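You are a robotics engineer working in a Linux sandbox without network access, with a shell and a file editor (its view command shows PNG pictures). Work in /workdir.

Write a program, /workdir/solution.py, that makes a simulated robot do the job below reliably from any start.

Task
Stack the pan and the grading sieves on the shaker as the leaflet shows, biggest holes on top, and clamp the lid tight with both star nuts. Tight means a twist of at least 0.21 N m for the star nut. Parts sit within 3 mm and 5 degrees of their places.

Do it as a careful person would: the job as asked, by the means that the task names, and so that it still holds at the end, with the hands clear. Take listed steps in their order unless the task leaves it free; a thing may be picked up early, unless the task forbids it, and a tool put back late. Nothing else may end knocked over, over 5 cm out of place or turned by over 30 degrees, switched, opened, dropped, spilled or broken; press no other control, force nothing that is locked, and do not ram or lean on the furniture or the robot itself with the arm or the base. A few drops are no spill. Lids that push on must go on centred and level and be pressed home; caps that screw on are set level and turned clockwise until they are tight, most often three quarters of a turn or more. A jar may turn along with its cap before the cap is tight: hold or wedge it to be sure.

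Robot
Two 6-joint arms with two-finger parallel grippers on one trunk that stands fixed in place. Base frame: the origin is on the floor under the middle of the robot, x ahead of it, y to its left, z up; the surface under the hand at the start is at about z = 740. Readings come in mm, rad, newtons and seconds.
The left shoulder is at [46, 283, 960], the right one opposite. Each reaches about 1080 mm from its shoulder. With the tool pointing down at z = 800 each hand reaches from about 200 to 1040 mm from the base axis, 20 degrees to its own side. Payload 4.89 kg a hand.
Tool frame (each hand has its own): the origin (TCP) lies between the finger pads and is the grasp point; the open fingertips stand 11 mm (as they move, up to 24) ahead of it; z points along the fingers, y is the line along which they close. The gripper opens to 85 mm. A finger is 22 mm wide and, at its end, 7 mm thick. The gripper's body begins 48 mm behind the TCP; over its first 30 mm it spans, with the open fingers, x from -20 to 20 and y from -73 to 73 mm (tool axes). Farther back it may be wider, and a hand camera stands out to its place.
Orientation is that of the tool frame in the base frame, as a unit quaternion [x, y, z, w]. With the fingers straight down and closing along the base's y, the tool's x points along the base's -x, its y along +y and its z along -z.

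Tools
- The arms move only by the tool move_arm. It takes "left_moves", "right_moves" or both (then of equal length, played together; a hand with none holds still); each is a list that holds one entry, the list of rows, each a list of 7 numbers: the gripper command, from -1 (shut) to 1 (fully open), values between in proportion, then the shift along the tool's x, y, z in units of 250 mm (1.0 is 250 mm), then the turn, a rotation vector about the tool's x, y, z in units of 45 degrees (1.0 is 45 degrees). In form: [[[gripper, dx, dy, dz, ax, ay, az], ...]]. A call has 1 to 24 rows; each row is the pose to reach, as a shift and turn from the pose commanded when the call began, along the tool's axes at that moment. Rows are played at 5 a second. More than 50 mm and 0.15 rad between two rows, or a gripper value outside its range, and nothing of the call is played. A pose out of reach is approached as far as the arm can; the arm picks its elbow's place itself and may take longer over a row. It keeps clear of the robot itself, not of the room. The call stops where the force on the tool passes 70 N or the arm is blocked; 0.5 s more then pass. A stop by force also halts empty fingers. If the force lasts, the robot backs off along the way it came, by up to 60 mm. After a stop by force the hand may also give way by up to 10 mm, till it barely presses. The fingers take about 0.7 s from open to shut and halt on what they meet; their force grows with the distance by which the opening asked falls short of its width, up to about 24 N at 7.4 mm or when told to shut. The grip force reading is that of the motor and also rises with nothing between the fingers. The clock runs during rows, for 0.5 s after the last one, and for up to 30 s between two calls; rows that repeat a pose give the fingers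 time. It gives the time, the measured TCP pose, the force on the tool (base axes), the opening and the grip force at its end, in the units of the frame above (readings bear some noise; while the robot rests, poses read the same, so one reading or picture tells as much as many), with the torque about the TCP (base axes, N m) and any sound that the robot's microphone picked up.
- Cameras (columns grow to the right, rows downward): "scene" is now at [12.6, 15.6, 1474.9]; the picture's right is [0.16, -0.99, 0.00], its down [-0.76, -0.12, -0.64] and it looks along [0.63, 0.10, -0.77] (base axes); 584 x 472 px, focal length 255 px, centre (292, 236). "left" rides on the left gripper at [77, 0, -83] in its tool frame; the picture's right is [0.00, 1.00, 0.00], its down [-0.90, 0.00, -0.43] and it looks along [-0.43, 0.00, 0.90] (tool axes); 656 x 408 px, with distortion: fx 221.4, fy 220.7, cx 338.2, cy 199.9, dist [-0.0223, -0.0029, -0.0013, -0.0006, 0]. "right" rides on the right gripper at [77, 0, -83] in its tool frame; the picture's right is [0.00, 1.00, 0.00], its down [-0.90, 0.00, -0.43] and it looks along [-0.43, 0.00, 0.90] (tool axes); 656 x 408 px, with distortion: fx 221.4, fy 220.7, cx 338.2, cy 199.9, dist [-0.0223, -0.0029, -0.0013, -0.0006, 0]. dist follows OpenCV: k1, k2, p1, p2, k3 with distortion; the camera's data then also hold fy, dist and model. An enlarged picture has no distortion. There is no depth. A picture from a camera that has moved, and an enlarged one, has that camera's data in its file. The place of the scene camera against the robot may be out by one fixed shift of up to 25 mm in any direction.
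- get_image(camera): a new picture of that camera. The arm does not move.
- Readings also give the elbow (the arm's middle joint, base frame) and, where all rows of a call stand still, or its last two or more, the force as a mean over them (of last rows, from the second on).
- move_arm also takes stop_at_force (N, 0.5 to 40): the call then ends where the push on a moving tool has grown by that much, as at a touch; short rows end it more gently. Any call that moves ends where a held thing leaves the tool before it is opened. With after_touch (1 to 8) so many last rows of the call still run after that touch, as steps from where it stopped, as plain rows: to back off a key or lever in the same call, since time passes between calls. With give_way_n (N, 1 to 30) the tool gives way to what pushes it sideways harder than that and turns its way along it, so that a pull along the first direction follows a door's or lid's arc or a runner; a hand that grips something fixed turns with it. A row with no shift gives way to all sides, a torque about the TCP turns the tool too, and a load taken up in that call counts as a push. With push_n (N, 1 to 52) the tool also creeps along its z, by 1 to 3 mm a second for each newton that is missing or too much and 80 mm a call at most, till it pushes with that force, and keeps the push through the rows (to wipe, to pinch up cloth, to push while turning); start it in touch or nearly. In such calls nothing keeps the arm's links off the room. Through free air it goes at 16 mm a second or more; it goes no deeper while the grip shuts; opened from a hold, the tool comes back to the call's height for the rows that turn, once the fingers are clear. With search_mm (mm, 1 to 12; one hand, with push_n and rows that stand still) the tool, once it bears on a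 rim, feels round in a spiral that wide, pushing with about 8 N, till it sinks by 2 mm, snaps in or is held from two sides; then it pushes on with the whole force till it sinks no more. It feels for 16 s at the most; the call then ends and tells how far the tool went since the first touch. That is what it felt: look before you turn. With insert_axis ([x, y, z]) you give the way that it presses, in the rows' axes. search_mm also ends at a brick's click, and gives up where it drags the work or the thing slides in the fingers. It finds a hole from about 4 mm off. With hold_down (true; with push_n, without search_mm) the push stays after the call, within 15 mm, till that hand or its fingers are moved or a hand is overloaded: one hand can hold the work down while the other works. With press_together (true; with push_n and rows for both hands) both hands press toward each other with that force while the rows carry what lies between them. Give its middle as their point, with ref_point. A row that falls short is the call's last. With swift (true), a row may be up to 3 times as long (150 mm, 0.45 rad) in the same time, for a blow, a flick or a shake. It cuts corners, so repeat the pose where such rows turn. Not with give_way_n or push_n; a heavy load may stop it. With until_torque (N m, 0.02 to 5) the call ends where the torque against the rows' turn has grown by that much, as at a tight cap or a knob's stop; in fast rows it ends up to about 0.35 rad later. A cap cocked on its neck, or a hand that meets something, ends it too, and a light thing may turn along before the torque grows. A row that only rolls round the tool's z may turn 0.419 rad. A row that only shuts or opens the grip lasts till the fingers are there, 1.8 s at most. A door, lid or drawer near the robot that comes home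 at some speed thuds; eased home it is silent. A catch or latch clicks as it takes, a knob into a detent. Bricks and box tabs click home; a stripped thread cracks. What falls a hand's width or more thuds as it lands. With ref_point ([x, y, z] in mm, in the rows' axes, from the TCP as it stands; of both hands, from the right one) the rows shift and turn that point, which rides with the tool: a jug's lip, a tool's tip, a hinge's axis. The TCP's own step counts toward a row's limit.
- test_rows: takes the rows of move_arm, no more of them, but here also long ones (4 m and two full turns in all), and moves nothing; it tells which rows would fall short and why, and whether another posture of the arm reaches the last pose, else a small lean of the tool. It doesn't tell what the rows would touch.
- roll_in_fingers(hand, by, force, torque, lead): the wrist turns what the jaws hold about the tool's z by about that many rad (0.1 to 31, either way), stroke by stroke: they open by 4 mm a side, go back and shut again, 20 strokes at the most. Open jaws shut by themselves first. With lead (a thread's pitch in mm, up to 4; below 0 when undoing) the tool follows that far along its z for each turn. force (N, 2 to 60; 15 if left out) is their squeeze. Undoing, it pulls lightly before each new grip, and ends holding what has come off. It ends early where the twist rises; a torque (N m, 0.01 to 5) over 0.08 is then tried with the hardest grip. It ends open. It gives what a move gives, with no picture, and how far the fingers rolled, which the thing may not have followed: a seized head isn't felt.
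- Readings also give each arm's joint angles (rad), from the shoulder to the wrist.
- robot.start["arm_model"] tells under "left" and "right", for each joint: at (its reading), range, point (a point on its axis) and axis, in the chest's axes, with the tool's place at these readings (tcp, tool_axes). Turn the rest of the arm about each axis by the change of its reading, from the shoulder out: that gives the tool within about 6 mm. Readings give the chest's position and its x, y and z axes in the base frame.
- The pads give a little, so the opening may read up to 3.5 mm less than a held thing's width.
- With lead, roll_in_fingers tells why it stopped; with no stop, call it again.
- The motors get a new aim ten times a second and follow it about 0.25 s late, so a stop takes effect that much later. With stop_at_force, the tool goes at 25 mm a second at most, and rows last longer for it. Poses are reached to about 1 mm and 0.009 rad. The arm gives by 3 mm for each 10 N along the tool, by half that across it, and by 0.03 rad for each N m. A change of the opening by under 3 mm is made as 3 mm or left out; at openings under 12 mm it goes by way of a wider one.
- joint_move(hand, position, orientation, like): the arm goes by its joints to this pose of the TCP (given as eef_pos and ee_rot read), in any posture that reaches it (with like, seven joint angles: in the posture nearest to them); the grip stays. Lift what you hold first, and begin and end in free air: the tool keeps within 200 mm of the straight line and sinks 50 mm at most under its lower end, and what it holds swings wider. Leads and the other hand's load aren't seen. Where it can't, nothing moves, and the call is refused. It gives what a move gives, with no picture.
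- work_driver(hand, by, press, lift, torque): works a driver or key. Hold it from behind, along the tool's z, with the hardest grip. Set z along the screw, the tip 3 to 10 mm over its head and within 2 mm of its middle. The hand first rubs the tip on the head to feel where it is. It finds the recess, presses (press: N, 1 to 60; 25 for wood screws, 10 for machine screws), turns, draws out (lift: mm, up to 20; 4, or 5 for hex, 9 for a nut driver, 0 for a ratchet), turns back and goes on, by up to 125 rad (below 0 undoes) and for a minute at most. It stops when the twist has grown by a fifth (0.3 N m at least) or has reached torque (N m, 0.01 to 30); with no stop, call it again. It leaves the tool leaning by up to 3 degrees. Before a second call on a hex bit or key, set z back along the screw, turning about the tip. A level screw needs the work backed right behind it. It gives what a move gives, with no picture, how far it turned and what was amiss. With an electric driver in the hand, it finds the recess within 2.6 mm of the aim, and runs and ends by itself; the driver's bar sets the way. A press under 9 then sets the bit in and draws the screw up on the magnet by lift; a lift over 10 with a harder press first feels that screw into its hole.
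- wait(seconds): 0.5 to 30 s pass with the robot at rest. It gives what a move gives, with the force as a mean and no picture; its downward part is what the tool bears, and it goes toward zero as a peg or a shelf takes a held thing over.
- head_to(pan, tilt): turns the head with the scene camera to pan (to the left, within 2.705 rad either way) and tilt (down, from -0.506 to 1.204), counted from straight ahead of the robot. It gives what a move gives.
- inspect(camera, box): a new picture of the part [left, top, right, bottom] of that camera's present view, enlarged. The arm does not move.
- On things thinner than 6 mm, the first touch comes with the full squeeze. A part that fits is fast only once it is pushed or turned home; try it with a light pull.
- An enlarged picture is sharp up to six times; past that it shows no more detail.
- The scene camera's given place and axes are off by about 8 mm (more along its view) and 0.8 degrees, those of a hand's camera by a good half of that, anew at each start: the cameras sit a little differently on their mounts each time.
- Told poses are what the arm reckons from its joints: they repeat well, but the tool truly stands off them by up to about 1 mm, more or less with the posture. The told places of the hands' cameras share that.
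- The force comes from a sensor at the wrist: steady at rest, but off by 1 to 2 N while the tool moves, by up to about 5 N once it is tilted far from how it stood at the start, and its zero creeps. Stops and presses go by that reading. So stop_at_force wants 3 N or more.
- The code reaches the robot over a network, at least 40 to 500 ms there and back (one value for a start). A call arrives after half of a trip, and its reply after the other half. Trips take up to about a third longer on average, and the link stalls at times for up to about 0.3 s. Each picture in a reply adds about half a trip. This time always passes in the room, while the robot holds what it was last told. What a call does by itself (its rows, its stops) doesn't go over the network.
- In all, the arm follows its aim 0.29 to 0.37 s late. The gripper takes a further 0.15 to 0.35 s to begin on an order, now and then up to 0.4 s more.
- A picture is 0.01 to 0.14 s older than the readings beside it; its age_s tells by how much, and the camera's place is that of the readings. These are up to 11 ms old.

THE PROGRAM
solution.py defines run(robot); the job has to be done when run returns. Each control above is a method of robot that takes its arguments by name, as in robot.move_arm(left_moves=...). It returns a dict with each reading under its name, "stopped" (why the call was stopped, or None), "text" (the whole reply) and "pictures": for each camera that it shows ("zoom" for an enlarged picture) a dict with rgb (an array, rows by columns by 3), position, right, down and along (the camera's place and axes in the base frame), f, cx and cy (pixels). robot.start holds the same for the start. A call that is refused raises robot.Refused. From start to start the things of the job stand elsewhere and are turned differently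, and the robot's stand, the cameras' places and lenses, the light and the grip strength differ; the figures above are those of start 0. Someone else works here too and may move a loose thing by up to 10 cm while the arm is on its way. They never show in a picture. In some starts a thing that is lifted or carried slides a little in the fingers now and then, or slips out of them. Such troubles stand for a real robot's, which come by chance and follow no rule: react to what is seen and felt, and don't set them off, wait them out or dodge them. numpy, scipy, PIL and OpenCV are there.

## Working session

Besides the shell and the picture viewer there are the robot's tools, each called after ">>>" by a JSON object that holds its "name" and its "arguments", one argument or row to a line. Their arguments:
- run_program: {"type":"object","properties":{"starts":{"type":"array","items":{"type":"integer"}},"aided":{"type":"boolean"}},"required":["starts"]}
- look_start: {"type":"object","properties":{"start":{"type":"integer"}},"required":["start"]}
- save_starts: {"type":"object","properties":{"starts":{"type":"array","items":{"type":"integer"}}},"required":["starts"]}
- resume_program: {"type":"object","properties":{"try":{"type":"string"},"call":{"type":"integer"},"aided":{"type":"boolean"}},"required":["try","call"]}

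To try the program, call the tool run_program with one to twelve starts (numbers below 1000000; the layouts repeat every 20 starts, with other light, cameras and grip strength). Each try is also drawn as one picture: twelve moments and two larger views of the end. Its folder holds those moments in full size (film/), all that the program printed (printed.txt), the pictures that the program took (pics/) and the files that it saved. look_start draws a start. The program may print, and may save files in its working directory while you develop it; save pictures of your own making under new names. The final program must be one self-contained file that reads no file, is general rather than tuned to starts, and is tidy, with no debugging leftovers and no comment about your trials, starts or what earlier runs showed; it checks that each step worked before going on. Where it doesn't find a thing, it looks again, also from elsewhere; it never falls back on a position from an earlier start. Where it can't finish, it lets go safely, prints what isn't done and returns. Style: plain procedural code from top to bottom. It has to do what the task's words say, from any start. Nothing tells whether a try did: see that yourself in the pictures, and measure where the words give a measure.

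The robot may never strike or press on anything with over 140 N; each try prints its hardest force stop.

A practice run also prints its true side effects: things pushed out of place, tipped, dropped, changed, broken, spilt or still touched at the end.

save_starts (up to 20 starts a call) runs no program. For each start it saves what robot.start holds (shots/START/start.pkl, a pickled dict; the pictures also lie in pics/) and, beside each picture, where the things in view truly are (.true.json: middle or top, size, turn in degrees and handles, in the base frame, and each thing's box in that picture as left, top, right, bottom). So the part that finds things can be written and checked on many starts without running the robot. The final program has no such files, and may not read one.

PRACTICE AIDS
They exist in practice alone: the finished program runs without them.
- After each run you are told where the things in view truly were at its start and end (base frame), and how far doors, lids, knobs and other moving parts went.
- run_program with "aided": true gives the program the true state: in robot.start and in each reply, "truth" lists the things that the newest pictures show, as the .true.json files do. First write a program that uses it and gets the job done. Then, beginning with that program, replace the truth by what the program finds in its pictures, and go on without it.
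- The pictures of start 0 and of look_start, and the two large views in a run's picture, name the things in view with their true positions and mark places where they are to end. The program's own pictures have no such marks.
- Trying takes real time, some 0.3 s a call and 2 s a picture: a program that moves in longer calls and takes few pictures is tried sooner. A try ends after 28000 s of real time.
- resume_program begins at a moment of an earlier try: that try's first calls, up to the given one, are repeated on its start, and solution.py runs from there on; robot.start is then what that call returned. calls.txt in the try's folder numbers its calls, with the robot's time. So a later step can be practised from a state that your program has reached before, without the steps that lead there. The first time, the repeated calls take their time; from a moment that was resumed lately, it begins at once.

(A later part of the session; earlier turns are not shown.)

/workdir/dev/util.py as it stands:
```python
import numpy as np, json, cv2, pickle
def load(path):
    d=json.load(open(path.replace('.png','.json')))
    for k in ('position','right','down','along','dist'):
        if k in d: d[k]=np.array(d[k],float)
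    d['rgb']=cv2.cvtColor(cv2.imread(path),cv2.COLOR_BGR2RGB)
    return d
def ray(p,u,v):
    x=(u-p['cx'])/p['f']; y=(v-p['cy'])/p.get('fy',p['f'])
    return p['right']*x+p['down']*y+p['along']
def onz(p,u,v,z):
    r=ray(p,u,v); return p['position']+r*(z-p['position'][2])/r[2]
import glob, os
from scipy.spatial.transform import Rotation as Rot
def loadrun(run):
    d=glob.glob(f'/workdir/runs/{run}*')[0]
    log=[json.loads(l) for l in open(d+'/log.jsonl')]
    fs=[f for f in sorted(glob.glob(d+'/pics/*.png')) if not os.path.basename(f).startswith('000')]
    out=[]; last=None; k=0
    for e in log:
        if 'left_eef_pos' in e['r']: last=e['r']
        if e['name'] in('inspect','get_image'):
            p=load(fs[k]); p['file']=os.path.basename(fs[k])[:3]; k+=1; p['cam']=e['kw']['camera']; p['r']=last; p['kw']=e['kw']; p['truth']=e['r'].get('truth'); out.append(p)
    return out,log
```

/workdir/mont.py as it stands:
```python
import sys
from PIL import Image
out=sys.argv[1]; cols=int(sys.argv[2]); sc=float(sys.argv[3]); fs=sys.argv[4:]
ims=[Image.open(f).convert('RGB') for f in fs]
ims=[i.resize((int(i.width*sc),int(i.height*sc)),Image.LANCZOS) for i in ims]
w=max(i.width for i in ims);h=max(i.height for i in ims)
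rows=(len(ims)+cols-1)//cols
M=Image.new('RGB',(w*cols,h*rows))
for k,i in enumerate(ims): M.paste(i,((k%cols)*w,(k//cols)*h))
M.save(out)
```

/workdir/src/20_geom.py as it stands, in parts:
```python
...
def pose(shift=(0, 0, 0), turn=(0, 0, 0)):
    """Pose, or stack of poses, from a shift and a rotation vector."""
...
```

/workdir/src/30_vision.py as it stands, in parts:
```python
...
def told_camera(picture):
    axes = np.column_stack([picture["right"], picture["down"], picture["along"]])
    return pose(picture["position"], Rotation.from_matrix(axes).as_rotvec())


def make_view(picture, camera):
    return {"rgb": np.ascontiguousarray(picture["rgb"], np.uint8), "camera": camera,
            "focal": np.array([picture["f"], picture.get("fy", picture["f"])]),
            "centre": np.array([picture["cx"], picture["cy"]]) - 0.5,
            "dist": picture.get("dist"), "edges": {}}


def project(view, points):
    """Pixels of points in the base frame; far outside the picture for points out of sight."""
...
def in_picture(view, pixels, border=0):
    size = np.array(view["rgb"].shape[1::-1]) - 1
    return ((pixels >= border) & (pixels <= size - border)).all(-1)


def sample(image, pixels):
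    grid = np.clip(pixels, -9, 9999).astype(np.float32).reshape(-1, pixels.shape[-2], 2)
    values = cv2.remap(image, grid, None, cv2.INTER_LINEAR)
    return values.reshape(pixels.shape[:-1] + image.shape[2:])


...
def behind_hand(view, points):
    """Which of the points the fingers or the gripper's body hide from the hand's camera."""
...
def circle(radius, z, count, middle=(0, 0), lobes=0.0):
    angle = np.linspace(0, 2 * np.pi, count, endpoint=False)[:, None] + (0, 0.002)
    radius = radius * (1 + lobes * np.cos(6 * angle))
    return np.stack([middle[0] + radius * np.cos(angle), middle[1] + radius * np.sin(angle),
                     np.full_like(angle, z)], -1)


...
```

>>> {"name": "run_program", "arguments": {
  "starts": [21,22,23,24,25,26,27,28,29,30,33,34],
  "aided": true
}}

```text
start 21: the program ran to its end; ended at 8 s after 7 calls; force stops 0; side effects: none; picture: runs/010_start21/film.png
truly, at the start (base frame, mm): catch pan middle [709.0, -103.0, 757.0], turned 56.0 degrees; grading sieve middle [785.0, 357.0, 757.0], turned -167.0 degrees; grading sieve middle [538.0, -91.0, 757.0], turned -29.0 degrees; grading sieve middle [646.0, 518.0, 757.0], turned 19.0 degrees; grading sieve middle [879.0, -147.0, 757.0], turned 140.0 degrees; grading sieve middle [516.0, 304.0, 757.0], turned -124.0 degrees; clamp lid middle [806.0, 544.0, 760.0], turned -75.0 degrees; star nut middle [856.0, 261.0, 750.0], turned -108.0 degrees; star nut middle [856.0, 131.0, 750.0], turned -47.0 degrees
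truly, at the end (base frame, mm): catch pan middle [709.0, -103.0, 757.0], turned 56.0 degrees; grading sieve middle [785.0, 357.0, 757.0], turned -167.0 degrees; grading sieve middle [538.0, -91.0, 757.0], turned -29.0 degrees; grading sieve middle [646.0, 518.0, 757.0], turned 19.0 degrees; grading sieve middle [879.0, -147.0, 757.0], turned 140.0 degrees; grading sieve middle [516.0, 304.0, 757.0], turned -124.0 degrees; clamp lid middle [806.0, 544.0, 760.0], turned -75.0 degrees; star nut middle [856.0, 261.0, 750.0], turned -108.0 degrees; star nut middle [856.0, 131.0, 750.0], turned -47.0 degrees
[('catch pan', [709.0, -103.0, 757.0]), ('clamp lid', [806.0, 544.0, 760.0]), ('star nut', [856.0, 261.0, 750.0]), ('star nut', [856.0, 131.0, 750.0])]
park 3.5 [399.7, 450.1, 1200.0] [0.215, 0.977, -0.001, 0.003] F [1.1, -1.1, -0.1] T [0.16, 0.16, -0.02] w 85.0 0.0 None
park 3.5 [399.6, -449.8, 1200.0] [-0.217, 0.976, -0.001, -0.001] F [0.2, 0.0, -0.3] T [0.01, 0.05, 0.01] w 85.0 0.1 None

start 22: the program ran to its end; ended at 6 s after 7 calls; force stops 0; side effects: none; picture: runs/010_start22/film.png
truly, at the start (base frame, mm): catch pan middle [606.0, -312.0, 757.0], turned -173.0 degrees; grading sieve middle [902.0, 135.0, 757.0], turned -131.0 degrees; grading sieve middle [816.0, -169.0, 757.0], turned 73.0 degrees; grading sieve middle [614.0, 317.0, 757.0], turned -155.0 degrees; grading sieve middle [897.0, -331.0, 757.0], turned 74.0 degrees; grading sieve middle [580.0, 175.0, 757.0], turned 174.0 degrees; clamp lid middle [839.0, 457.0, 760.0], turned -140.0 degrees; star nut middle [764.0, 226.0, 750.0], turned 123.0 degrees; star nut middle [609.0, 81.0, 750.0], turned 85.0 degrees
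truly, at the end (base frame, mm): catch pan middle [606.0, -312.0, 757.0], turned -173.0 degrees; grading sieve middle [902.0, 135.0, 757.0], turned -131.0 degrees; grading sieve middle [816.0, -169.0, 757.0], turned 73.0 degrees; grading sieve middle [614.0, 317.0, 757.0], turned -155.0 degrees; grading sieve middle [897.0, -331.0, 757.0], turned 74.0 degrees; grading sieve middle [580.0, 175.0, 757.0], turned 174.0 degrees; clamp lid middle [839.0, 457.0, 760.0], turned -140.0 degrees; star nut middle [764.0, 226.0, 750.0], turned 123.0 degrees; star nut middle [609.0, 81.0, 750.0], turned 85.0 degrees
[('catch pan', [606.0, -312.0, 757.0]), ('clamp lid', [839.0, 457.0, 760.0]), ('star nut', [764.0, 226.0, 750.0]), ('star nut', [609.0, 81.0, 750.0])]
park 3.4 [399.6, 449.4, 1199.4] [0.217, 0.976, -0.002, 0.002] F [-0.2, -0.5, -0.3] T [0.07, -0.03, -0.01] w 85.2 0.0 None
park 3.4 [400.0, -450.1, 1199.8] [-0.216, 0.976, 0.002, -0.002] F [0.3, 0.2, 0.3] T [-0.03, 0.04, -0.01] w 85.2 0.1 None

start 23: the program ran to its end; ended at 5 s after 7 calls; force stops 0; side effects: none; picture: runs/010_start23/film.png
truly, at the start (base frame, mm): catch pan middle [588.0, -322.0, 757.0], turned -89.0 degrees; grading sieve middle [1015.0, -21.0, 757.0], turned -124.0 degrees; grading sieve middle [689.0, -167.0, 757.0], turned -34.0 degrees; grading sieve middle [720.0, 391.0, 757.0], turned -2.0 degrees; grading sieve middle [916.0, -414.0, 757.0], turned 73.0 degrees; grading sieve middle [734.0, 245.0, 757.0], turned -125.0 degrees; clamp lid middle [926.0, 381.0, 760.0], turned -14.0 degrees; star nut middle [896.0, -109.0, 750.0], turned 75.0 degrees; star nut middle [828.0, -206.0, 750.0], turned 143.0 degrees
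truly, at the end (base frame, mm): catch pan middle [588.0, -322.0, 757.0], turned -89.0 degrees; grading sieve middle [1015.0, -21.0, 757.0], turned -124.0 degrees; grading sieve middle [689.0, -167.0, 757.0], turned -34.0 degrees; grading sieve middle [720.0, 391.0, 757.0], turned -2.0 degrees; grading sieve middle [916.0, -414.0, 757.0], turned 73.0 degrees; grading sieve middle [734.0, 245.0, 757.0], turned -125.0 degrees; clamp lid middle [926.0, 381.0, 760.0], turned -14.0 degrees; star nut middle [896.0, -109.0, 750.0], turned 75.0 degrees; star nut middle [828.0, -206.0, 750.0], turned 143.0 degrees
[('catch pan', [588.0, -322.0, 757.0]), ('clamp lid', [926.0, 381.0, 760.0]), ('star nut', [896.0, -109.0, 750.0]), ('star nut', [828.0, -206.0, 750.0])]
park 3.4 [399.5, 449.9, 1200.8] [0.216, 0.976, -0.001, 0.001] F [0.2, 0.2, 0.4] T [-0.01, 0.03, 0.01] w 85.1 0.0 None
park 3.4 [399.7, -449.5, 1200.1] [-0.217, 0.976, 0.0, 0.001] F [0.3, -0.8, 0.1] T [0.11, 0.02, 0.0] w 85.1 0.1 None

start 24: the program ran to its end; ended at 4 s after 7 calls; force stops 0; side effects: none; picture: runs/010_start24/film.png
truly, at the start (base frame, mm): catch pan middle [608.0, -362.0, 757.0], turned -168.0 degrees; grading sieve middle [727.0, 261.0, 757.0], turned -25.0 degrees; grading sieve middle [588.0, -109.0, 757.0], turned 162.0 degrees; grading sieve middle [466.0, 397.0, 757.0], turned -127.0 degrees; grading sieve middle [888.0, -29.0, 757.0], turned 119.0 degrees; grading sieve middle [519.0, 132.0, 757.0], turned 95.0 degrees; clamp lid middle [751.0, 411.0, 760.0], turned -8.0 degrees; star nut middle [525.0, 2.0, 750.0], turned 108.0 degrees; star nut middle [764.0, 70.0, 750.0], turned -119.0 degrees
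truly, at the end (base frame, mm): catch pan middle [608.0, -362.0, 757.0], turned -168.0 degrees; grading sieve middle [727.0, 261.0, 757.0], turned -25.0 degrees; grading sieve middle [588.0, -109.0, 757.0], turned 162.0 degrees; grading sieve middle [466.0, 397.0, 757.0], turned -127.0 degrees; grading sieve middle [888.0, -29.0, 757.0], turned 119.0 degrees; grading sieve middle [519.0, 132.0, 757.0], turned 95.0 degrees; clamp lid middle [751.0, 411.0, 760.0], turned -8.0 degrees; star nut middle [525.0, 2.0, 750.0], turned 108.0 degrees; star nut middle [764.0, 70.0, 750.0], turned -119.0 degrees
[('catch pan', [608.0, -362.0, 757.0]), ('clamp lid', [751.0, 411.0, 760.0]), ('star nut', [525.0, 2.0, 750.0]), ('star nut', [764.0, 70.0, 750.0])]
park 3.3 [400.5, 450.2, 1200.1] [0.217, 0.976, -0.001, 0.001] F [0.3, 0.0, 0.4] T [0.01, 0.03, 0.03] w 85.1 0.1 None
park 3.3 [400.1, -450.1, 1200.1] [-0.215, 0.977, -0.002, 0.0] F [1.1, 0.6, 0.1] T [-0.06, 0.18, 0.0] w 85.1 0.0 None

start 25: the program ran to its end; ended at 7 s after 7 calls; force stops 0; side effects: none; picture: runs/010_start25/film.png
truly, at the start (base frame, mm): catch pan middle [523.0, -321.0, 757.0], turned 167.0 degrees; grading sieve middle [819.0, 61.0, 757.0], turned 155.0 degrees; grading sieve middle [479.0, -36.0, 757.0], turned -147.0 degrees; grading sieve middle [413.0, 343.0, 757.0], turned 166.0 degrees; grading sieve middle [682.0, -398.0, 757.0], turned -10.0 degrees; grading sieve middle [514.0, 183.0, 757.0], turned -71.0 degrees; clamp lid middle [704.0, 369.0, 760.0], turned 18.0 degrees; star nut middle [746.0, -121.0, 750.0], turned 139.0 degrees; star nut middle [817.0, -68.0, 750.0], turned 54.0 degrees
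truly, at the end (base frame, mm): catch pan middle [523.0, -321.0, 757.0], turned 167.0 degrees; grading sieve middle [819.0, 61.0, 757.0], turned 155.0 degrees; grading sieve middle [479.0, -36.0, 757.0], turned -147.0 degrees; grading sieve middle [413.0, 343.0, 757.0], turned 166.0 degrees; grading sieve middle [682.0, -398.0, 757.0], turned -10.0 degrees; grading sieve middle [514.0, 183.0, 757.0], turned -71.0 degrees; clamp lid middle [704.0, 369.0, 760.0], turned 18.0 degrees; star nut middle [746.0, -121.0, 750.0], turned 139.0 degrees; star nut middle [817.0, -68.0, 750.0], turned 54.0 degrees
[('catch pan', [523.0, -321.0, 757.0]), ('clamp lid', [704.0, 369.0, 760.0]), ('star nut', [746.0, -121.0, 750.0]), ('star nut', [817.0, -68.0, 750.0])]
park 3.4 [399.7, 449.4, 1199.9] [0.214, 0.977, 0.0, -0.002] F [-0.2, -0.5, -0.5] T [0.08, -0.03, 0.02] w 85.1 0.1 None
park 3.4 [399.9, -450.1, 1200.0] [-0.217, 0.976, -0.001, 0.001] F [0.1, 0.0, 1.0] T [-0.01, 0.01, 0.01] w 85.1 0.0 None

start 26: the program ran to its end; ended at 5 s after 7 calls; force stops 0; side effects: none; picture: runs/010_start26/film.png
truly, at the start (base frame, mm): catch pan middle [480.0, -463.0, 757.0], turned -91.0 degrees; grading sieve middle [472.0, -63.0, 757.0], turned 77.0 degrees; grading sieve middle [494.0, -209.0, 757.0], turned -161.0 degrees; grading sieve middle [631.0, 327.0, 757.0], turned 174.0 degrees; grading sieve middle [802.0, -396.0, 757.0], turned 67.0 degrees; grading sieve middle [508.0, 84.0, 757.0], turned -82.0 degrees; clamp lid middle [772.0, 171.0, 760.0], turned 79.0 degrees; star nut middle [797.0, -277.0, 750.0], turned -1.0 degrees; star nut middle [625.0, -309.0, 750.0], turned 128.0 degrees
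truly, at the end (base frame, mm): catch pan middle [480.0, -463.0, 757.0], turned -91.0 degrees; grading sieve middle [472.0, -63.0, 757.0], turned 77.0 degrees; grading sieve middle [494.0, -209.0, 757.0], turned -161.0 degrees; grading sieve middle [631.0, 327.0, 757.0], turned 174.0 degrees; grading sieve middle [802.0, -396.0, 757.0], turned 67.0 degrees; grading sieve middle [508.0, 84.0, 757.0], turned -82.0 degrees; clamp lid middle [772.0, 171.0, 760.0], turned 79.0 degrees; star nut middle [797.0, -277.0, 750.0], turned -1.0 degrees; star nut middle [625.0, -309.0, 750.0], turned 128.0 degrees
[('catch pan', [480.0, -463.0, 757.0]), ('clamp lid', [772.0, 171.0, 760.0]), ('star nut', [797.0, -277.0, 750.0]), ('star nut', [625.0, -309.0, 750.0])]
park 3.3 [399.8, 450.3, 1200.3] [0.216, 0.976, -0.002, 0.0] F [0.4, -0.7, -0.4] T [0.11, 0.05, 0.0] w 85.2 0.1 None
park 3.3 [400.5, -450.0, 1200.3] [-0.216, 0.976, -0.001, 0.0] F [0.5, 0.2, -0.5] T [-0.01, 0.06, -0.01] w 85.2 0.1 None

start 27: the program ran to its end; ended at 6 s after 7 calls; force stops 0; side effects: none; picture: runs/010_start27/film.png
truly, at the start (base frame, mm): catch pan middle [550.0, -326.0, 757.0], turned -99.0 degrees; grading sieve middle [778.0, 208.0, 757.0], turned 83.0 degrees; grading sieve middle [568.0, -181.0, 757.0], turned -62.0 degrees; grading sieve middle [435.0, 418.0, 757.0], turned 42.0 degrees; grading sieve middle [784.0, -323.0, 757.0], turned -169.0 degrees; grading sieve middle [478.0, 6.0, 757.0], turned -4.0 degrees; clamp lid middle [591.0, 242.0, 760.0], turned 102.0 degrees; star nut middle [797.0, 50.0, 750.0], turned -107.0 degrees; star nut middle [779.0, -167.0, 750.0], turned -54.0 degrees
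truly, at the end (base frame, mm): catch pan middle [550.0, -326.0, 757.0], turned -99.0 degrees; grading sieve middle [778.0, 208.0, 757.0], turned 83.0 degrees; grading sieve middle [568.0, -181.0, 757.0], turned -62.0 degrees; grading sieve middle [435.0, 418.0, 757.0], turned 42.0 degrees; grading sieve middle [784.0, -323.0, 757.0], turned -169.0 degrees; grading sieve middle [478.0, 6.0, 757.0], turned -4.0 degrees; clamp lid middle [591.0, 242.0, 760.0], turned 102.0 degrees; star nut middle [797.0, 50.0, 750.0], turned -107.0 degrees; star nut middle [779.0, -167.0, 750.0], turned -54.0 degrees
[('catch pan', [550.0, -326.0, 757.0]), ('clamp lid', [591.0, 242.0, 760.0]), ('star nut', [797.0, 50.0, 750.0]), ('star nut', [779.0, -167.0, 750.0])]
park 3.4 [399.8, 450.0, 1199.7] [0.214, 0.977, 0.001, -0.001] F [0.5, -0.7, 1.1] T [0.11, 0.08, -0.01] w 85.2 0.0 None
park 3.4 [400.1, -449.8, 1200.2] [-0.216, 0.976, 0.001, 0.0] F [0.0, 0.4, 0.2] T [-0.07, 0.02, -0.01] w 85.2 0.1 None

start 28: the program ran to its end; ended at 6 s after 7 calls; force stops 0; side effects: none; picture: runs/010_start28/film.png
truly, at the start (base frame, mm): catch pan middle [564.0, -285.0, 757.0], turned 121.0 degrees; grading sieve middle [685.0, 283.0, 757.0], turned -144.0 degrees; grading sieve middle [724.0, -115.0, 757.0], turned 100.0 degrees; grading sieve middle [485.0, 481.0, 757.0], turned -18.0 degrees; grading sieve middle [818.0, -272.0, 757.0], turned -145.0 degrees; grading sieve middle [505.0, 267.0, 757.0], turned -140.0 degrees; clamp lid middle [761.0, 445.0, 760.0], turned -17.0 degrees; star nut middle [861.0, 37.0, 750.0], turned 147.0 degrees; star nut middle [776.0, 0.0, 750.0], turned 1.0 degrees
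truly, at the end (base frame, mm): catch pan middle [564.0, -285.0, 757.0], turned 121.0 degrees; grading sieve middle [685.0, 283.0, 757.0], turned -144.0 degrees; grading sieve middle [724.0, -115.0, 757.0], turned 100.0 degrees; grading sieve middle [485.0, 481.0, 757.0], turned -18.0 degrees; grading sieve middle [818.0, -272.0, 757.0], turned -145.0 degrees; grading sieve middle [505.0, 267.0, 757.0], turned -140.0 degrees; clamp lid middle [761.0, 445.0, 760.0], turned -17.0 degrees; star nut middle [861.0, 37.0, 750.0], turned 147.0 degrees; star nut middle [776.0, 0.0, 750.0], turned 1.0 degrees
[('catch pan', [564.0, -285.0, 757.0]), ('clamp lid', [761.0, 445.0, 760.0]), ('star nut', [861.0, 37.0, 750.0]), ('star nut', [776.0, 0.0, 750.0])]
park 3.4 [400.4, 450.3, 1199.6] [0.215, 0.977, 0.001, 0.001] F [-0.3, -0.1, 0.1] T [0.04, -0.04, 0.01] w 85.0 0.1 None
park 3.4 [399.9, -449.7, 1199.8] [-0.217, 0.976, 0.001, 0.0] F [0.2, 0.9, -0.6] T [-0.11, 0.04, 0.03] w 85.0 0.0 None

start 29: the program ran to its end; ended at 5 s after 7 calls; force stops 0; side effects: none; picture: runs/010_start29/film.png
truly, at the start (base frame, mm): catch pan middle [622.0, -273.0, 757.0], turned 179.0 degrees; grading sieve middle [958.0, 105.0, 757.0], turned 13.0 degrees; grading sieve middle [655.0, -130.0, 757.0], turned -51.0 degrees; grading sieve middle [582.0, 470.0, 757.0], turned -62.0 degrees; grading sieve middle [963.0, -153.0, 757.0], turned -4.0 degrees; grading sieve middle [634.0, 281.0, 757.0], turned -148.0 degrees; clamp lid middle [834.0, 439.0, 760.0], turned 4.0 degrees; star nut middle [820.0, -57.0, 750.0], turned 166.0 degrees; star nut middle [764.0, -174.0, 750.0], turned 69.0 degrees
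truly, at the end (base frame, mm): catch pan middle [622.0, -273.0, 757.0], turned 179.0 degrees; grading sieve middle [958.0, 105.0, 757.0], turned 13.0 degrees; grading sieve middle [655.0, -130.0, 757.0], turned -51.0 degrees; grading sieve middle [582.0, 470.0, 757.0], turned -62.0 degrees; grading sieve middle [963.0, -153.0, 757.0], turned -4.0 degrees; grading sieve middle [634.0, 281.0, 757.0], turned -148.0 degrees; clamp lid middle [834.0, 439.0, 760.0], turned 4.0 degrees; star nut middle [820.0, -57.0, 750.0], turned 166.0 degrees; star nut middle [764.0, -174.0, 750.0], turned 69.0 degrees
[('catch pan', [622.0, -273.0, 757.0]), ('clamp lid', [834.0, 439.0, 760.0]), ('star nut', [820.0, -57.0, 750.0]), ('star nut', [764.0, -174.0, 750.0])]
park 3.3 [400.3, 450.2, 1200.0] [0.216, 0.976, -0.001, 0.001] F [0.0, -0.1, 0.3] T [0.0, 0.01, -0.01] w 85.2 0.0 None
park 3.3 [400.8, -449.7, 1200.6] [-0.218, 0.976, 0.0, -0.001] F [-0.7, 0.3, -0.4] T [-0.05, -0.09, 0.03] w 85.2 0.0 None

start 30: the program ran to its end; ended at 6 s after 7 calls; force stops 0; side effects: none; picture: runs/010_start30/film.png
truly, at the start (base frame, mm): catch pan middle [502.0, -252.0, 757.0], turned 15.0 degrees; grading sieve middle [862.0, -77.0, 757.0], turned -142.0 degrees; grading sieve middle [482.0, -1.0, 757.0], turned 102.0 degrees; grading sieve middle [561.0, 388.0, 757.0], turned 28.0 degrees; grading sieve middle [909.0, -254.0, 757.0], turned 114.0 degrees; grading sieve middle [576.0, 155.0, 757.0], turned 74.0 degrees; clamp lid middle [867.0, 391.0, 760.0], turned -3.0 degrees; star nut middle [718.0, -77.0, 750.0], turned 145.0 degrees; star nut middle [630.0, -176.0, 750.0], turned 52.0 degrees
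truly, at the end (base frame, mm): catch pan middle [502.0, -252.0, 757.0], turned 15.0 degrees; grading sieve middle [862.0, -77.0, 757.0], turned -142.0 degrees; grading sieve middle [482.0, -1.0, 757.0], turned 102.0 degrees; grading sieve middle [561.0, 388.0, 757.0], turned 28.0 degrees; grading sieve middle [909.0, -254.0, 757.0], turned 114.0 degrees; grading sieve middle [576.0, 155.0, 757.0], turned 74.0 degrees; clamp lid middle [867.0, 391.0, 760.0], turned -3.0 degrees; star nut middle [718.0, -77.0, 750.0], turned 145.0 degrees; star nut middle [630.0, -176.0, 750.0], turned 52.0 degrees
[('catch pan', [502.0, -252.0, 757.0]), ('clamp lid', [867.0, 391.0, 760.0]), ('star nut', [718.0, -77.0, 750.0]), ('star nut', [630.0, -176.0, 750.0])]
park 3.4 [400.1, 450.2, 1200.4] [0.217, 0.976, 0.001, -0.001] F [0.1, 0.4, -0.4] T [-0.08, 0.0, 0.0] w 85.2 0.1 None
park 3.4 [400.1, -449.2, 1200.5] [-0.214, 0.977, 0.001, 0.002] F [0.3, -0.6, 0.2] T [0.08, 0.04, -0.01] w 85.2 0.0 None

start 33: the program ran to its end; ended at 6 s after 7 calls; force stops 0; side effects: none; picture: runs/010_start33/film.png
truly, at the start (base frame, mm): catch pan middle [611.0, -412.0, 757.0], turned 1.0 degrees; grading sieve middle [855.0, 204.0, 757.0], turned -123.0 degrees; grading sieve middle [563.0, -224.0, 757.0], turned 1.0 degrees; grading sieve middle [525.0, 256.0, 757.0], turned -80.0 degrees; grading sieve middle [908.0, -258.0, 757.0], turned -167.0 degrees; grading sieve middle [685.0, 168.0, 757.0], turned -19.0 degrees; clamp lid middle [826.0, 410.0, 760.0], turned -105.0 degrees; star nut middle [897.0, -21.0, 750.0], turned 113.0 degrees; star nut middle [633.0, -58.0, 750.0], turned -52.0 degrees
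truly, at the end (base frame, mm): catch pan middle [611.0, -412.0, 757.0], turned 1.0 degrees; grading sieve middle [855.0, 204.0, 757.0], turned -123.0 degrees; grading sieve middle [563.0, -224.0, 757.0], turned 1.0 degrees; grading sieve middle [525.0, 256.0, 757.0], turned -80.0 degrees; grading sieve middle [908.0, -258.0, 757.0], turned -167.0 degrees; grading sieve middle [685.0, 168.0, 757.0], turned -19.0 degrees; clamp lid middle [826.0, 410.0, 760.0], turned -105.0 degrees; star nut middle [897.0, -21.0, 750.0], turned 113.0 degrees; star nut middle [633.0, -58.0, 750.0], turned -52.0 degrees
[('catch pan', [611.0, -412.0, 757.0]), ('clamp lid', [826.0, 410.0, 760.0]), ('star nut', [897.0, -21.0, 750.0]), ('star nut', [633.0, -58.0, 750.0])]
park 3.4 [399.3, 450.1, 1200.1] [0.218, 0.976, 0.0, 0.001] F [0.2, 0.2, 0.0] T [-0.01, 0.01, -0.01] w 85.2 0.1 None
park 3.4 [399.6, -450.1, 1200.3] [-0.217, 0.976, 0.0, -0.002] F [0.0, 0.4, 0.0] T [-0.06, 0.0, 0.0] w 85.2 0.0 None

start 34: the program ran to its end; ended at 5 s after 7 calls; force stops 0; side effects: none; picture: runs/010_start34/film.png
truly, at the start (base frame, mm): catch pan middle [713.0, -242.0, 757.0], turned -35.0 degrees; grading sieve middle [876.0, 353.0, 757.0], turned 163.0 degrees; grading sieve middle [582.0, -12.0, 757.0], turned -129.0 degrees; grading sieve middle [659.0, 459.0, 757.0], turned 7.0 degrees; grading sieve middle [980.0, -90.0, 757.0], turned -1.0 degrees; grading sieve middle [602.0, 178.0, 757.0], turned -38.0 degrees; clamp lid middle [842.0, 537.0, 760.0], turned -117.0 degrees; star nut middle [956.0, 156.0, 750.0], turned 172.0 degrees; star nut middle [851.0, -88.0, 750.0], turned -128.0 degrees
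truly, at the end (base frame, mm): catch pan middle [713.0, -242.0, 757.0], turned -35.0 degrees; grading sieve middle [876.0, 353.0, 757.0], turned 163.0 degrees; grading sieve middle [582.0, -12.0, 757.0], turned -129.0 degrees; grading sieve middle [659.0, 459.0, 757.0], turned 7.0 degrees; grading sieve middle [980.0, -90.0, 757.0], turned -1.0 degrees; grading sieve middle [602.0, 178.0, 757.0], turned -38.0 degrees; clamp lid middle [842.0, 537.0, 760.0], turned -117.0 degrees; star nut middle [956.0, 156.0, 750.0], turned 172.0 degrees; star nut middle [851.0, -88.0, 750.0], turned -128.0 degrees
[('catch pan', [713.0, -242.0, 757.0]), ('clamp lid', [842.0, 537.0, 760.0]), ('star nut', [956.0, 156.0, 750.0]), ('star nut', [851.0, -88.0, 750.0])]
park 3.4 [400.2, 449.7, 1200.2] [0.218, 0.976, 0.002, 0.001] F [-0.1, -0.3, 0.2] T [0.05, -0.03, 0.0] w 85.1 0.2 None
park 3.4 [400.3, -449.8, 1199.3] [-0.214, 0.977, 0.002, 0.001] F [0.3, 0.2, 0.0] T [-0.03, 0.04, 0.0] w 85.1 0.0 None
```

```bash
cd /workdir; ls runs runs/010*/pics
```

```text
runs:
002_start0
003_start0
004_start0
005_start0
006_start0
007_start0
008_start0
009_start0
010_start21
010_start22
010_start23
010_start24
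010_start25
010_start26
010_start27
010_start28
010_start29
010_start30
010_start33
010_start34

runs/010_start21/pics:
000_left.json
000_left.png
000_right.json
000_right.png
000_scene.json
000_scene.png
002_scene.json
002_scene.png
003_zoom.json
003_zoom.png
004_zoom.json
004_zoom.png
005_zoom.json
005_zoom.png
006_left.json
006_left.png
007_right.json
007_right.png

runs/010_start22/pics:
000_left.json
000_left.png
000_right.json
000_right.png
000_scene.json
000_scene.png
002_scene.json
002_scene.png
003_zoom.json
003_zoom.png
004_zoom.json
004_zoom.png
005_zoom.json
005_zoom.png
006_left.json
006_left.png
007_right.json
007_right.png

runs/010_start23/pics:
000_left.json
000_left.png
000_right.json
000_right.png
000_scene.json
000_scene.png
002_scene.json
002_scene.png
003_zoom.json
003_zoom.png
004_zoom.json
004_zoom.png
005_zoom.json
005_zoom.png
006_left.json
006_left.png
007_right.json
007_right.png

runs/010_start24/pics:
000_left.json
000_left.png
000_right.json
000_right.png
000_scene.json
000_scene.png
002_scene.json
002_scene.png
003_zoom.json
003_zoom.png
004_zoom.json
004_zoom.png
005_zoom.json
005_zoom.png
006_left.json
006_left.png
007_right.json
007_right.png

runs/010_start25/pics:
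000_left.json
000_left.png
000_right.json
000_right.png
000_scene.json
000_scene.png
002_scene.json
002_scene.png
003_zoom.json
003_zoom.png
004_zoom.json
004_zoom.png
005_zoom.json
005_zoom.png
006_left.json
006_left.png
007_right.json
007_right.png

runs/010_start26/pics:
000_left.json
000_left.png
000_right.json
000_right.png
000_scene.json
000_scene.png
002_scene.json
002_scene.png
003_zoom.json
003_zoom.png
004_zoom.json
004_zoom.png
005_zoom.json
005_zoom.png
006_left.json
006_left.png
007_right.json
007_right.png

runs/010_start27/pics:
000_left.json
000_left.png
000_right.json
000_right.png
000_scene.json
000_scene.png
002_scene.json
002_scene.png
003_zoom.json
003_zoom.png
004_zoom.json
004_zoom.png
005_zoom.json
005_zoom.png
006_left.json
006_left.png
007_right.json
007_right.png

runs/010_start28/pics:
000_left.json
000_left.png
000_right.json
000_right.png
000_scene.json
000_scene.png
002_scene.json
002_scene.png
003_zoom.json
003_zoom.png
004_zoom.json
004_zoom.png
005_zoom.json
005_zoom.png
006_left.json
006_left.png
007_right.json
007_right.png

runs/010_start29/pics:
000_left.json
000_left.png
000_right.json
000_right.png
000_scene.json
000_scene.png
002_scene.json
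002_scene.png
003_zoom.json
003_zoom.png
004_zoom.json
004_zoom.png
005_zoom.json
005_zoom.png
006_left.json
006_left.png
007_right.json
007_right.png

runs/010_start30/pics:
000_left.json
000_left.png
000_right.json
000_right.png
000_scene.json
000_scene.png
002_scene.json
002_scene.png
003_zoom.json
003_zoom.png
004_zoom.json
004_zoom.png
005_zoom.json
005_zoom.png
006_left.json
006_left.png
007_right.json
007_right.png

runs/010_start33/pics:
000_left.json
000_left.png
000_right.json
000_right.png
000_scene.json
000_scene.png
002_scene.json
002_scene.png
003_zoom.json
003_zoom.png
004_zoom.json
004_zoom.png
005_zoom.json
005_zoom.png
006_left.json
006_left.png
007_right.json
007_right.png

runs/010_start34/pics:
000_left.json
000_left.png
000_right.json
000_right.png
000_scene.json
000_scene.png
002_scene.json
002_scene.png
003_zoom.json
003_zoom.png
004_zoom.json
004_zoom.png
005_zoom.json
005_zoom.png
006_left.json
006_left.png
007_right.json
007_right.png
```

```bash
cd /workdir; python3 mont.py /tmp/a.png 3 1.0 runs/010_start2[123456]/pics/003_zoom.png; python3 mont.py /tmp/b.png 3 0.9 runs/010_start2[38]/pics/00[456]_*.png
```

```text
(no output)
```

View /tmp/a.png

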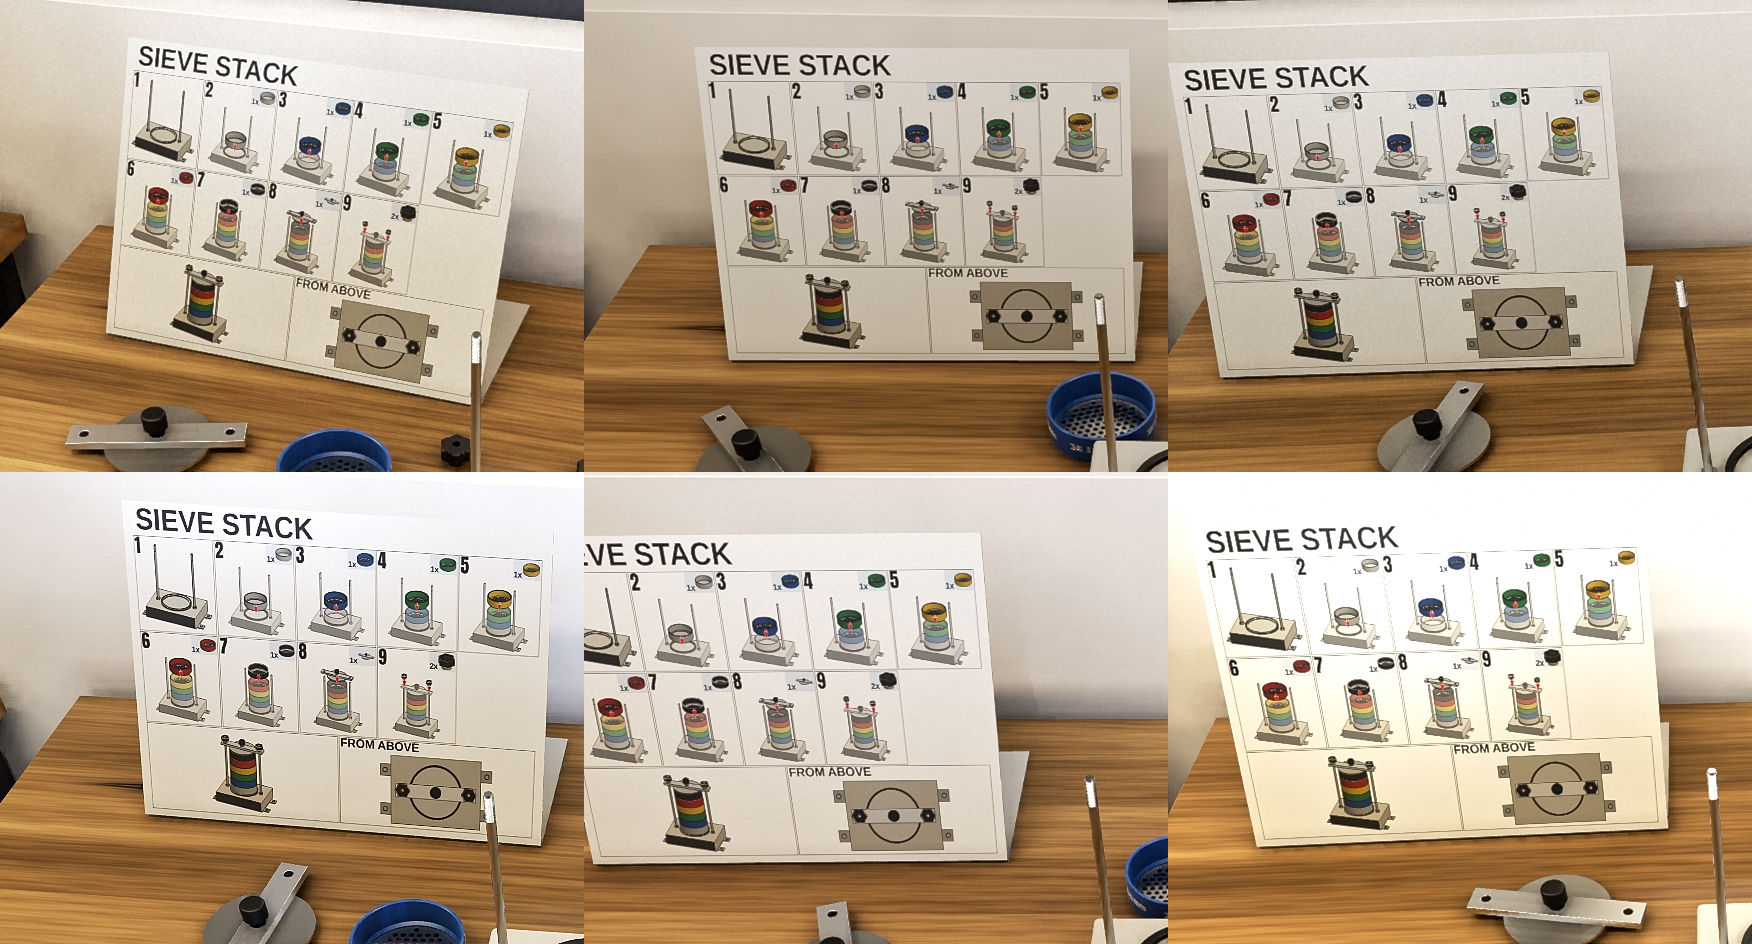

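View /tmp/b.png

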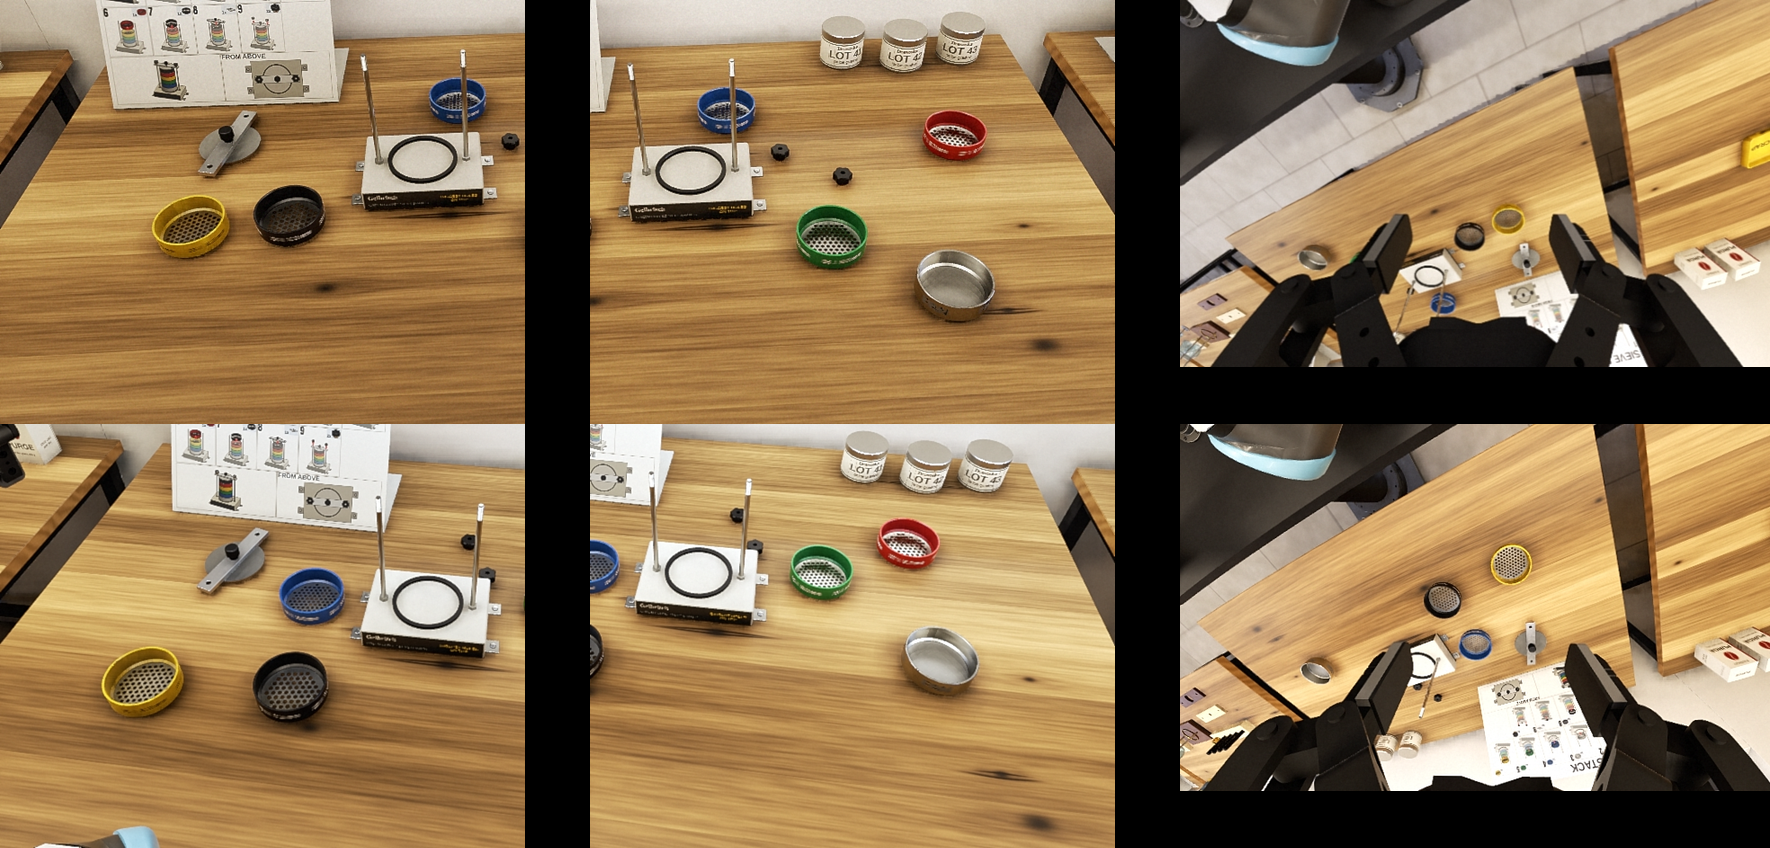

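```bash
cd /workdir; cat > dev/data.py <<'EOF'
import sys,time; sys.path.insert(0,'/workdir/dev')
from util import *
np.set_printoptions(suppress=True,linewidth=200,precision=2)
for f in sorted(glob.glob('/workdir/src/*.py')): exec(compile(open(f).read(),f,'exec'))
NAMES=STACK+('lid','nut','nut')
def truth(s):
    T={}
    for c in('scene','left','right'):
        for t in json.load(open(f'/workdir/shots/{s%20}/pics/000_{c}.true.json'))['things']: T.setdefault(tuple(t['centre']),t)
    L=[t for t in json.load(open(f'/workdir/shots/{s%20}/pics/000_scene.true.json'))['things'] if t['name'] in('catch pan','grading sieve','clamp lid')]
    assert len(L)==7
    return L+[t for t in T.values() if t['name']=='star nut']
NOM=pose([77,0,-83],Rot.from_matrix(np.array([[0,1,0],[-.9028,0,-.43],[-.43,0,.9028]]).T).as_rotvec())
def rawview(p):
    v=make_view(p,told_camera(p))
    if p['position'][2]<1400: v['tool']=v['camera']@np.linalg.inv(NOM); v['width']=85
    return v
def allviews():
    for s in range(20):
        d=pickle.load(open(f'/workdir/shots/{s}/start.pkl','rb'))
        for c in('scene','left','right'): yield s,c,rawview(d['pictures'][c])
    for d in sorted(glob.glob('/workdir/runs/010*')):
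        for f in sorted(glob.glob(d+'/pics/00[4567]*.png')): yield int(d[-2:]),f.split('_')[-1][:-4],rawview(load(f))
EOF
cat > dev/col.py <<'EOF'
from data import *
pts={n:[] for n in NAMES+('wood',)}
for s,c,v in allviews():
    T=truth(s); L=np.log(v['rgb'].astype(np.float32)+10)
    C=np.array([t['centre'] for t in T]); g=np.random.default_rng(0).uniform(C.min(0),C.max(0),(1500,3)); g[:,2]=740
    g=g[in_picture(v,project(v,g))&~behind_hand(v,g)]
    W=sample(L,project(v,g)); w=np.median(W,0)
    if c=='zoom' or s%5==0: print(s,c,np.exp(w)-10,(w[0]-w[1]).round(2),(w[1]-w[2]).round(2),end=' | ')
    pts['wood']+=list(W[:12]-w)
    for n,t in zip(NAMES,T):
        r,z={'pan':(15,6),'lid':(35,9),'nut':(9,20)}.get(n,(50,22))
        P=circle(r,z+740,40,t['centre'][:2])[:,0]
        if not in_picture(v,project(v,P)).all() or behind_hand(v,P).any(): continue
        best=None
        # local search for the least wood-like placement
        sh=np.stack(np.meshgrid(np.arange(-36,37,3),np.arange(-36,37,3),[0]),-1).reshape(-1,1,3)*(1 if c in('scene','zoom') else .5)
        X=sample(L,project(v,P+sh))-w; m=np.median(X,1)
        k=(np.linalg.norm(m-(0 if n in('nut','black sieve') else m.mean(1,keepdims=True)),axis=1)-.5*np.abs(X-m[:,None]).mean((1,2))).argmax()
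        if c!='scene': pts[n]+=list(X[k,::8])
im=np.full((700,1400,3),255,np.uint8)
col=dict(zip(NAMES+('wood',),[(200,200,0),(255,0,0),(0,160,0),(0,220,255),(0,0,255),(0,0,0),(150,150,150),(255,0,255),(255,0,255),(40,100,160)]))
for k in np.arange(-2,2.1,.5):
    for o in(0,700): cv2.line(im,(int(o+400+k*200),0),(int(o+400+k*200),700),(220,220,220) if k else (90,90,90))
    cv2.line(im,(0,int(300-k*200)),(1400,int(300-k*200)),(220,220,220) if k else (90,90,90))
for n,P in pts.items():
    for x in P:
        cv2.circle(im,(int(400+200*(x[0]-x[1])),int(300-200*(x[1]-x[2]))),2,col[n],-1)
        cv2.circle(im,(int(1100+200*(x[0]-x[2])),int(200-200*x.mean())),2,col[n],-1) if n[:3] not in('blu','gre','red') else 0
cv2.imwrite('/tmp/a.png',im)
EOF
cd dev; python3 col.py | cut -c1-2500
```

```text
0 scene [174.7  128.63  72.83] 0.29 0.52 | 0 left [179.73 141.09  81.61] 0.23 0.5 | 0 right [193.36 156.52  99.7 ] 0.2 0.42 | 5 scene [187.31 154.67  99.75] 0.18 0.41 | 5 left [193.78 158.15 104.14] 0.19 0.39 | 5 right [160.15 130.41  84.79] 0.19 0.39 | 10 scene [198.25 152.72  92.65] 0.25 0.46 | 10 left [183.25 145.77  88.73] 0.22 0.46 | 10 right [175.72 143.29  86.96] 0.19 0.46 | 15 scene [168.51 128.68  77.14] 0.25 0.46 | 15 left [170.13 129.35  75.33] 0.26 0.49 | 15 right [178.01 138.23  79.61] 0.24 0.5 | 21 zoom [173.19 127.26  75.13] 0.29 0.48 | 21 zoom [180.43 135.74  82.81] 0.27 0.45 | 22 zoom [165.93 120.25  66.67] 0.3 0.53 | 22 zoom [176.19 134.54  82.1 ] 0.25 0.45 | 23 zoom [150.42 107.65  58.66] 0.31 0.54 | 23 zoom [174.1  133.16  79.16] 0.25 0.47 | 24 zoom [156.86 110.5   63.49] 0.33 0.49 | 24 zoom [174.24 129.13  77.68] 0.28 0.46 | 25 zoom [170.56 119.4   66.3 ] 0.33 0.53 | 25 zoom [197.14 146.99  85.38] 0.28 0.5 | 25 left [168.95 133.96  82.24] 0.22 0.45 | 25 right [189.74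 145.61  86.97] 0.25 0.47 | 26 zoom [200.   148.16  84.17] 0.28 0.52 | 26 zoom [221.99 170.21 105.17] 0.25 0.45 | 27 zoom [142.4  104.43  61.55] 0.29 0.47 | 27 zoom [157.14 119.95  72.6 ] 0.25 0.45 | 28 zoom [166.92 127.79  83.93] 0.25 0.38 | 28 zoom [188.2  152.99 100.29] 0.2 0.39 | 29 zoom [155.65 112.33  66.44] 0.3 0.47 | 29 zoom [179.59 135.42  83.61] 0.27 0.44 | 30 zoom [169.94 125.37  66.11] 0.28 0.58 | 30 zoom [180.67 139.71  76.97] 0.24 0.54 | 30 left [178.57 143.32  86.92] 0.21 0.46 | 30 right [175.37 137.43  82.13] 0.23 0.47 | 33 zoom [172.61 139.25  88.43] 0.2 0.42 | 33 zoom [187.84 159.8  108.62] 0.15 0.36 | 34 zoom [175.44 128.01  73.64] 0.3 0.5 | 34 zoom [188.75 144.26  83.66] 0.25 0.5 | 
```

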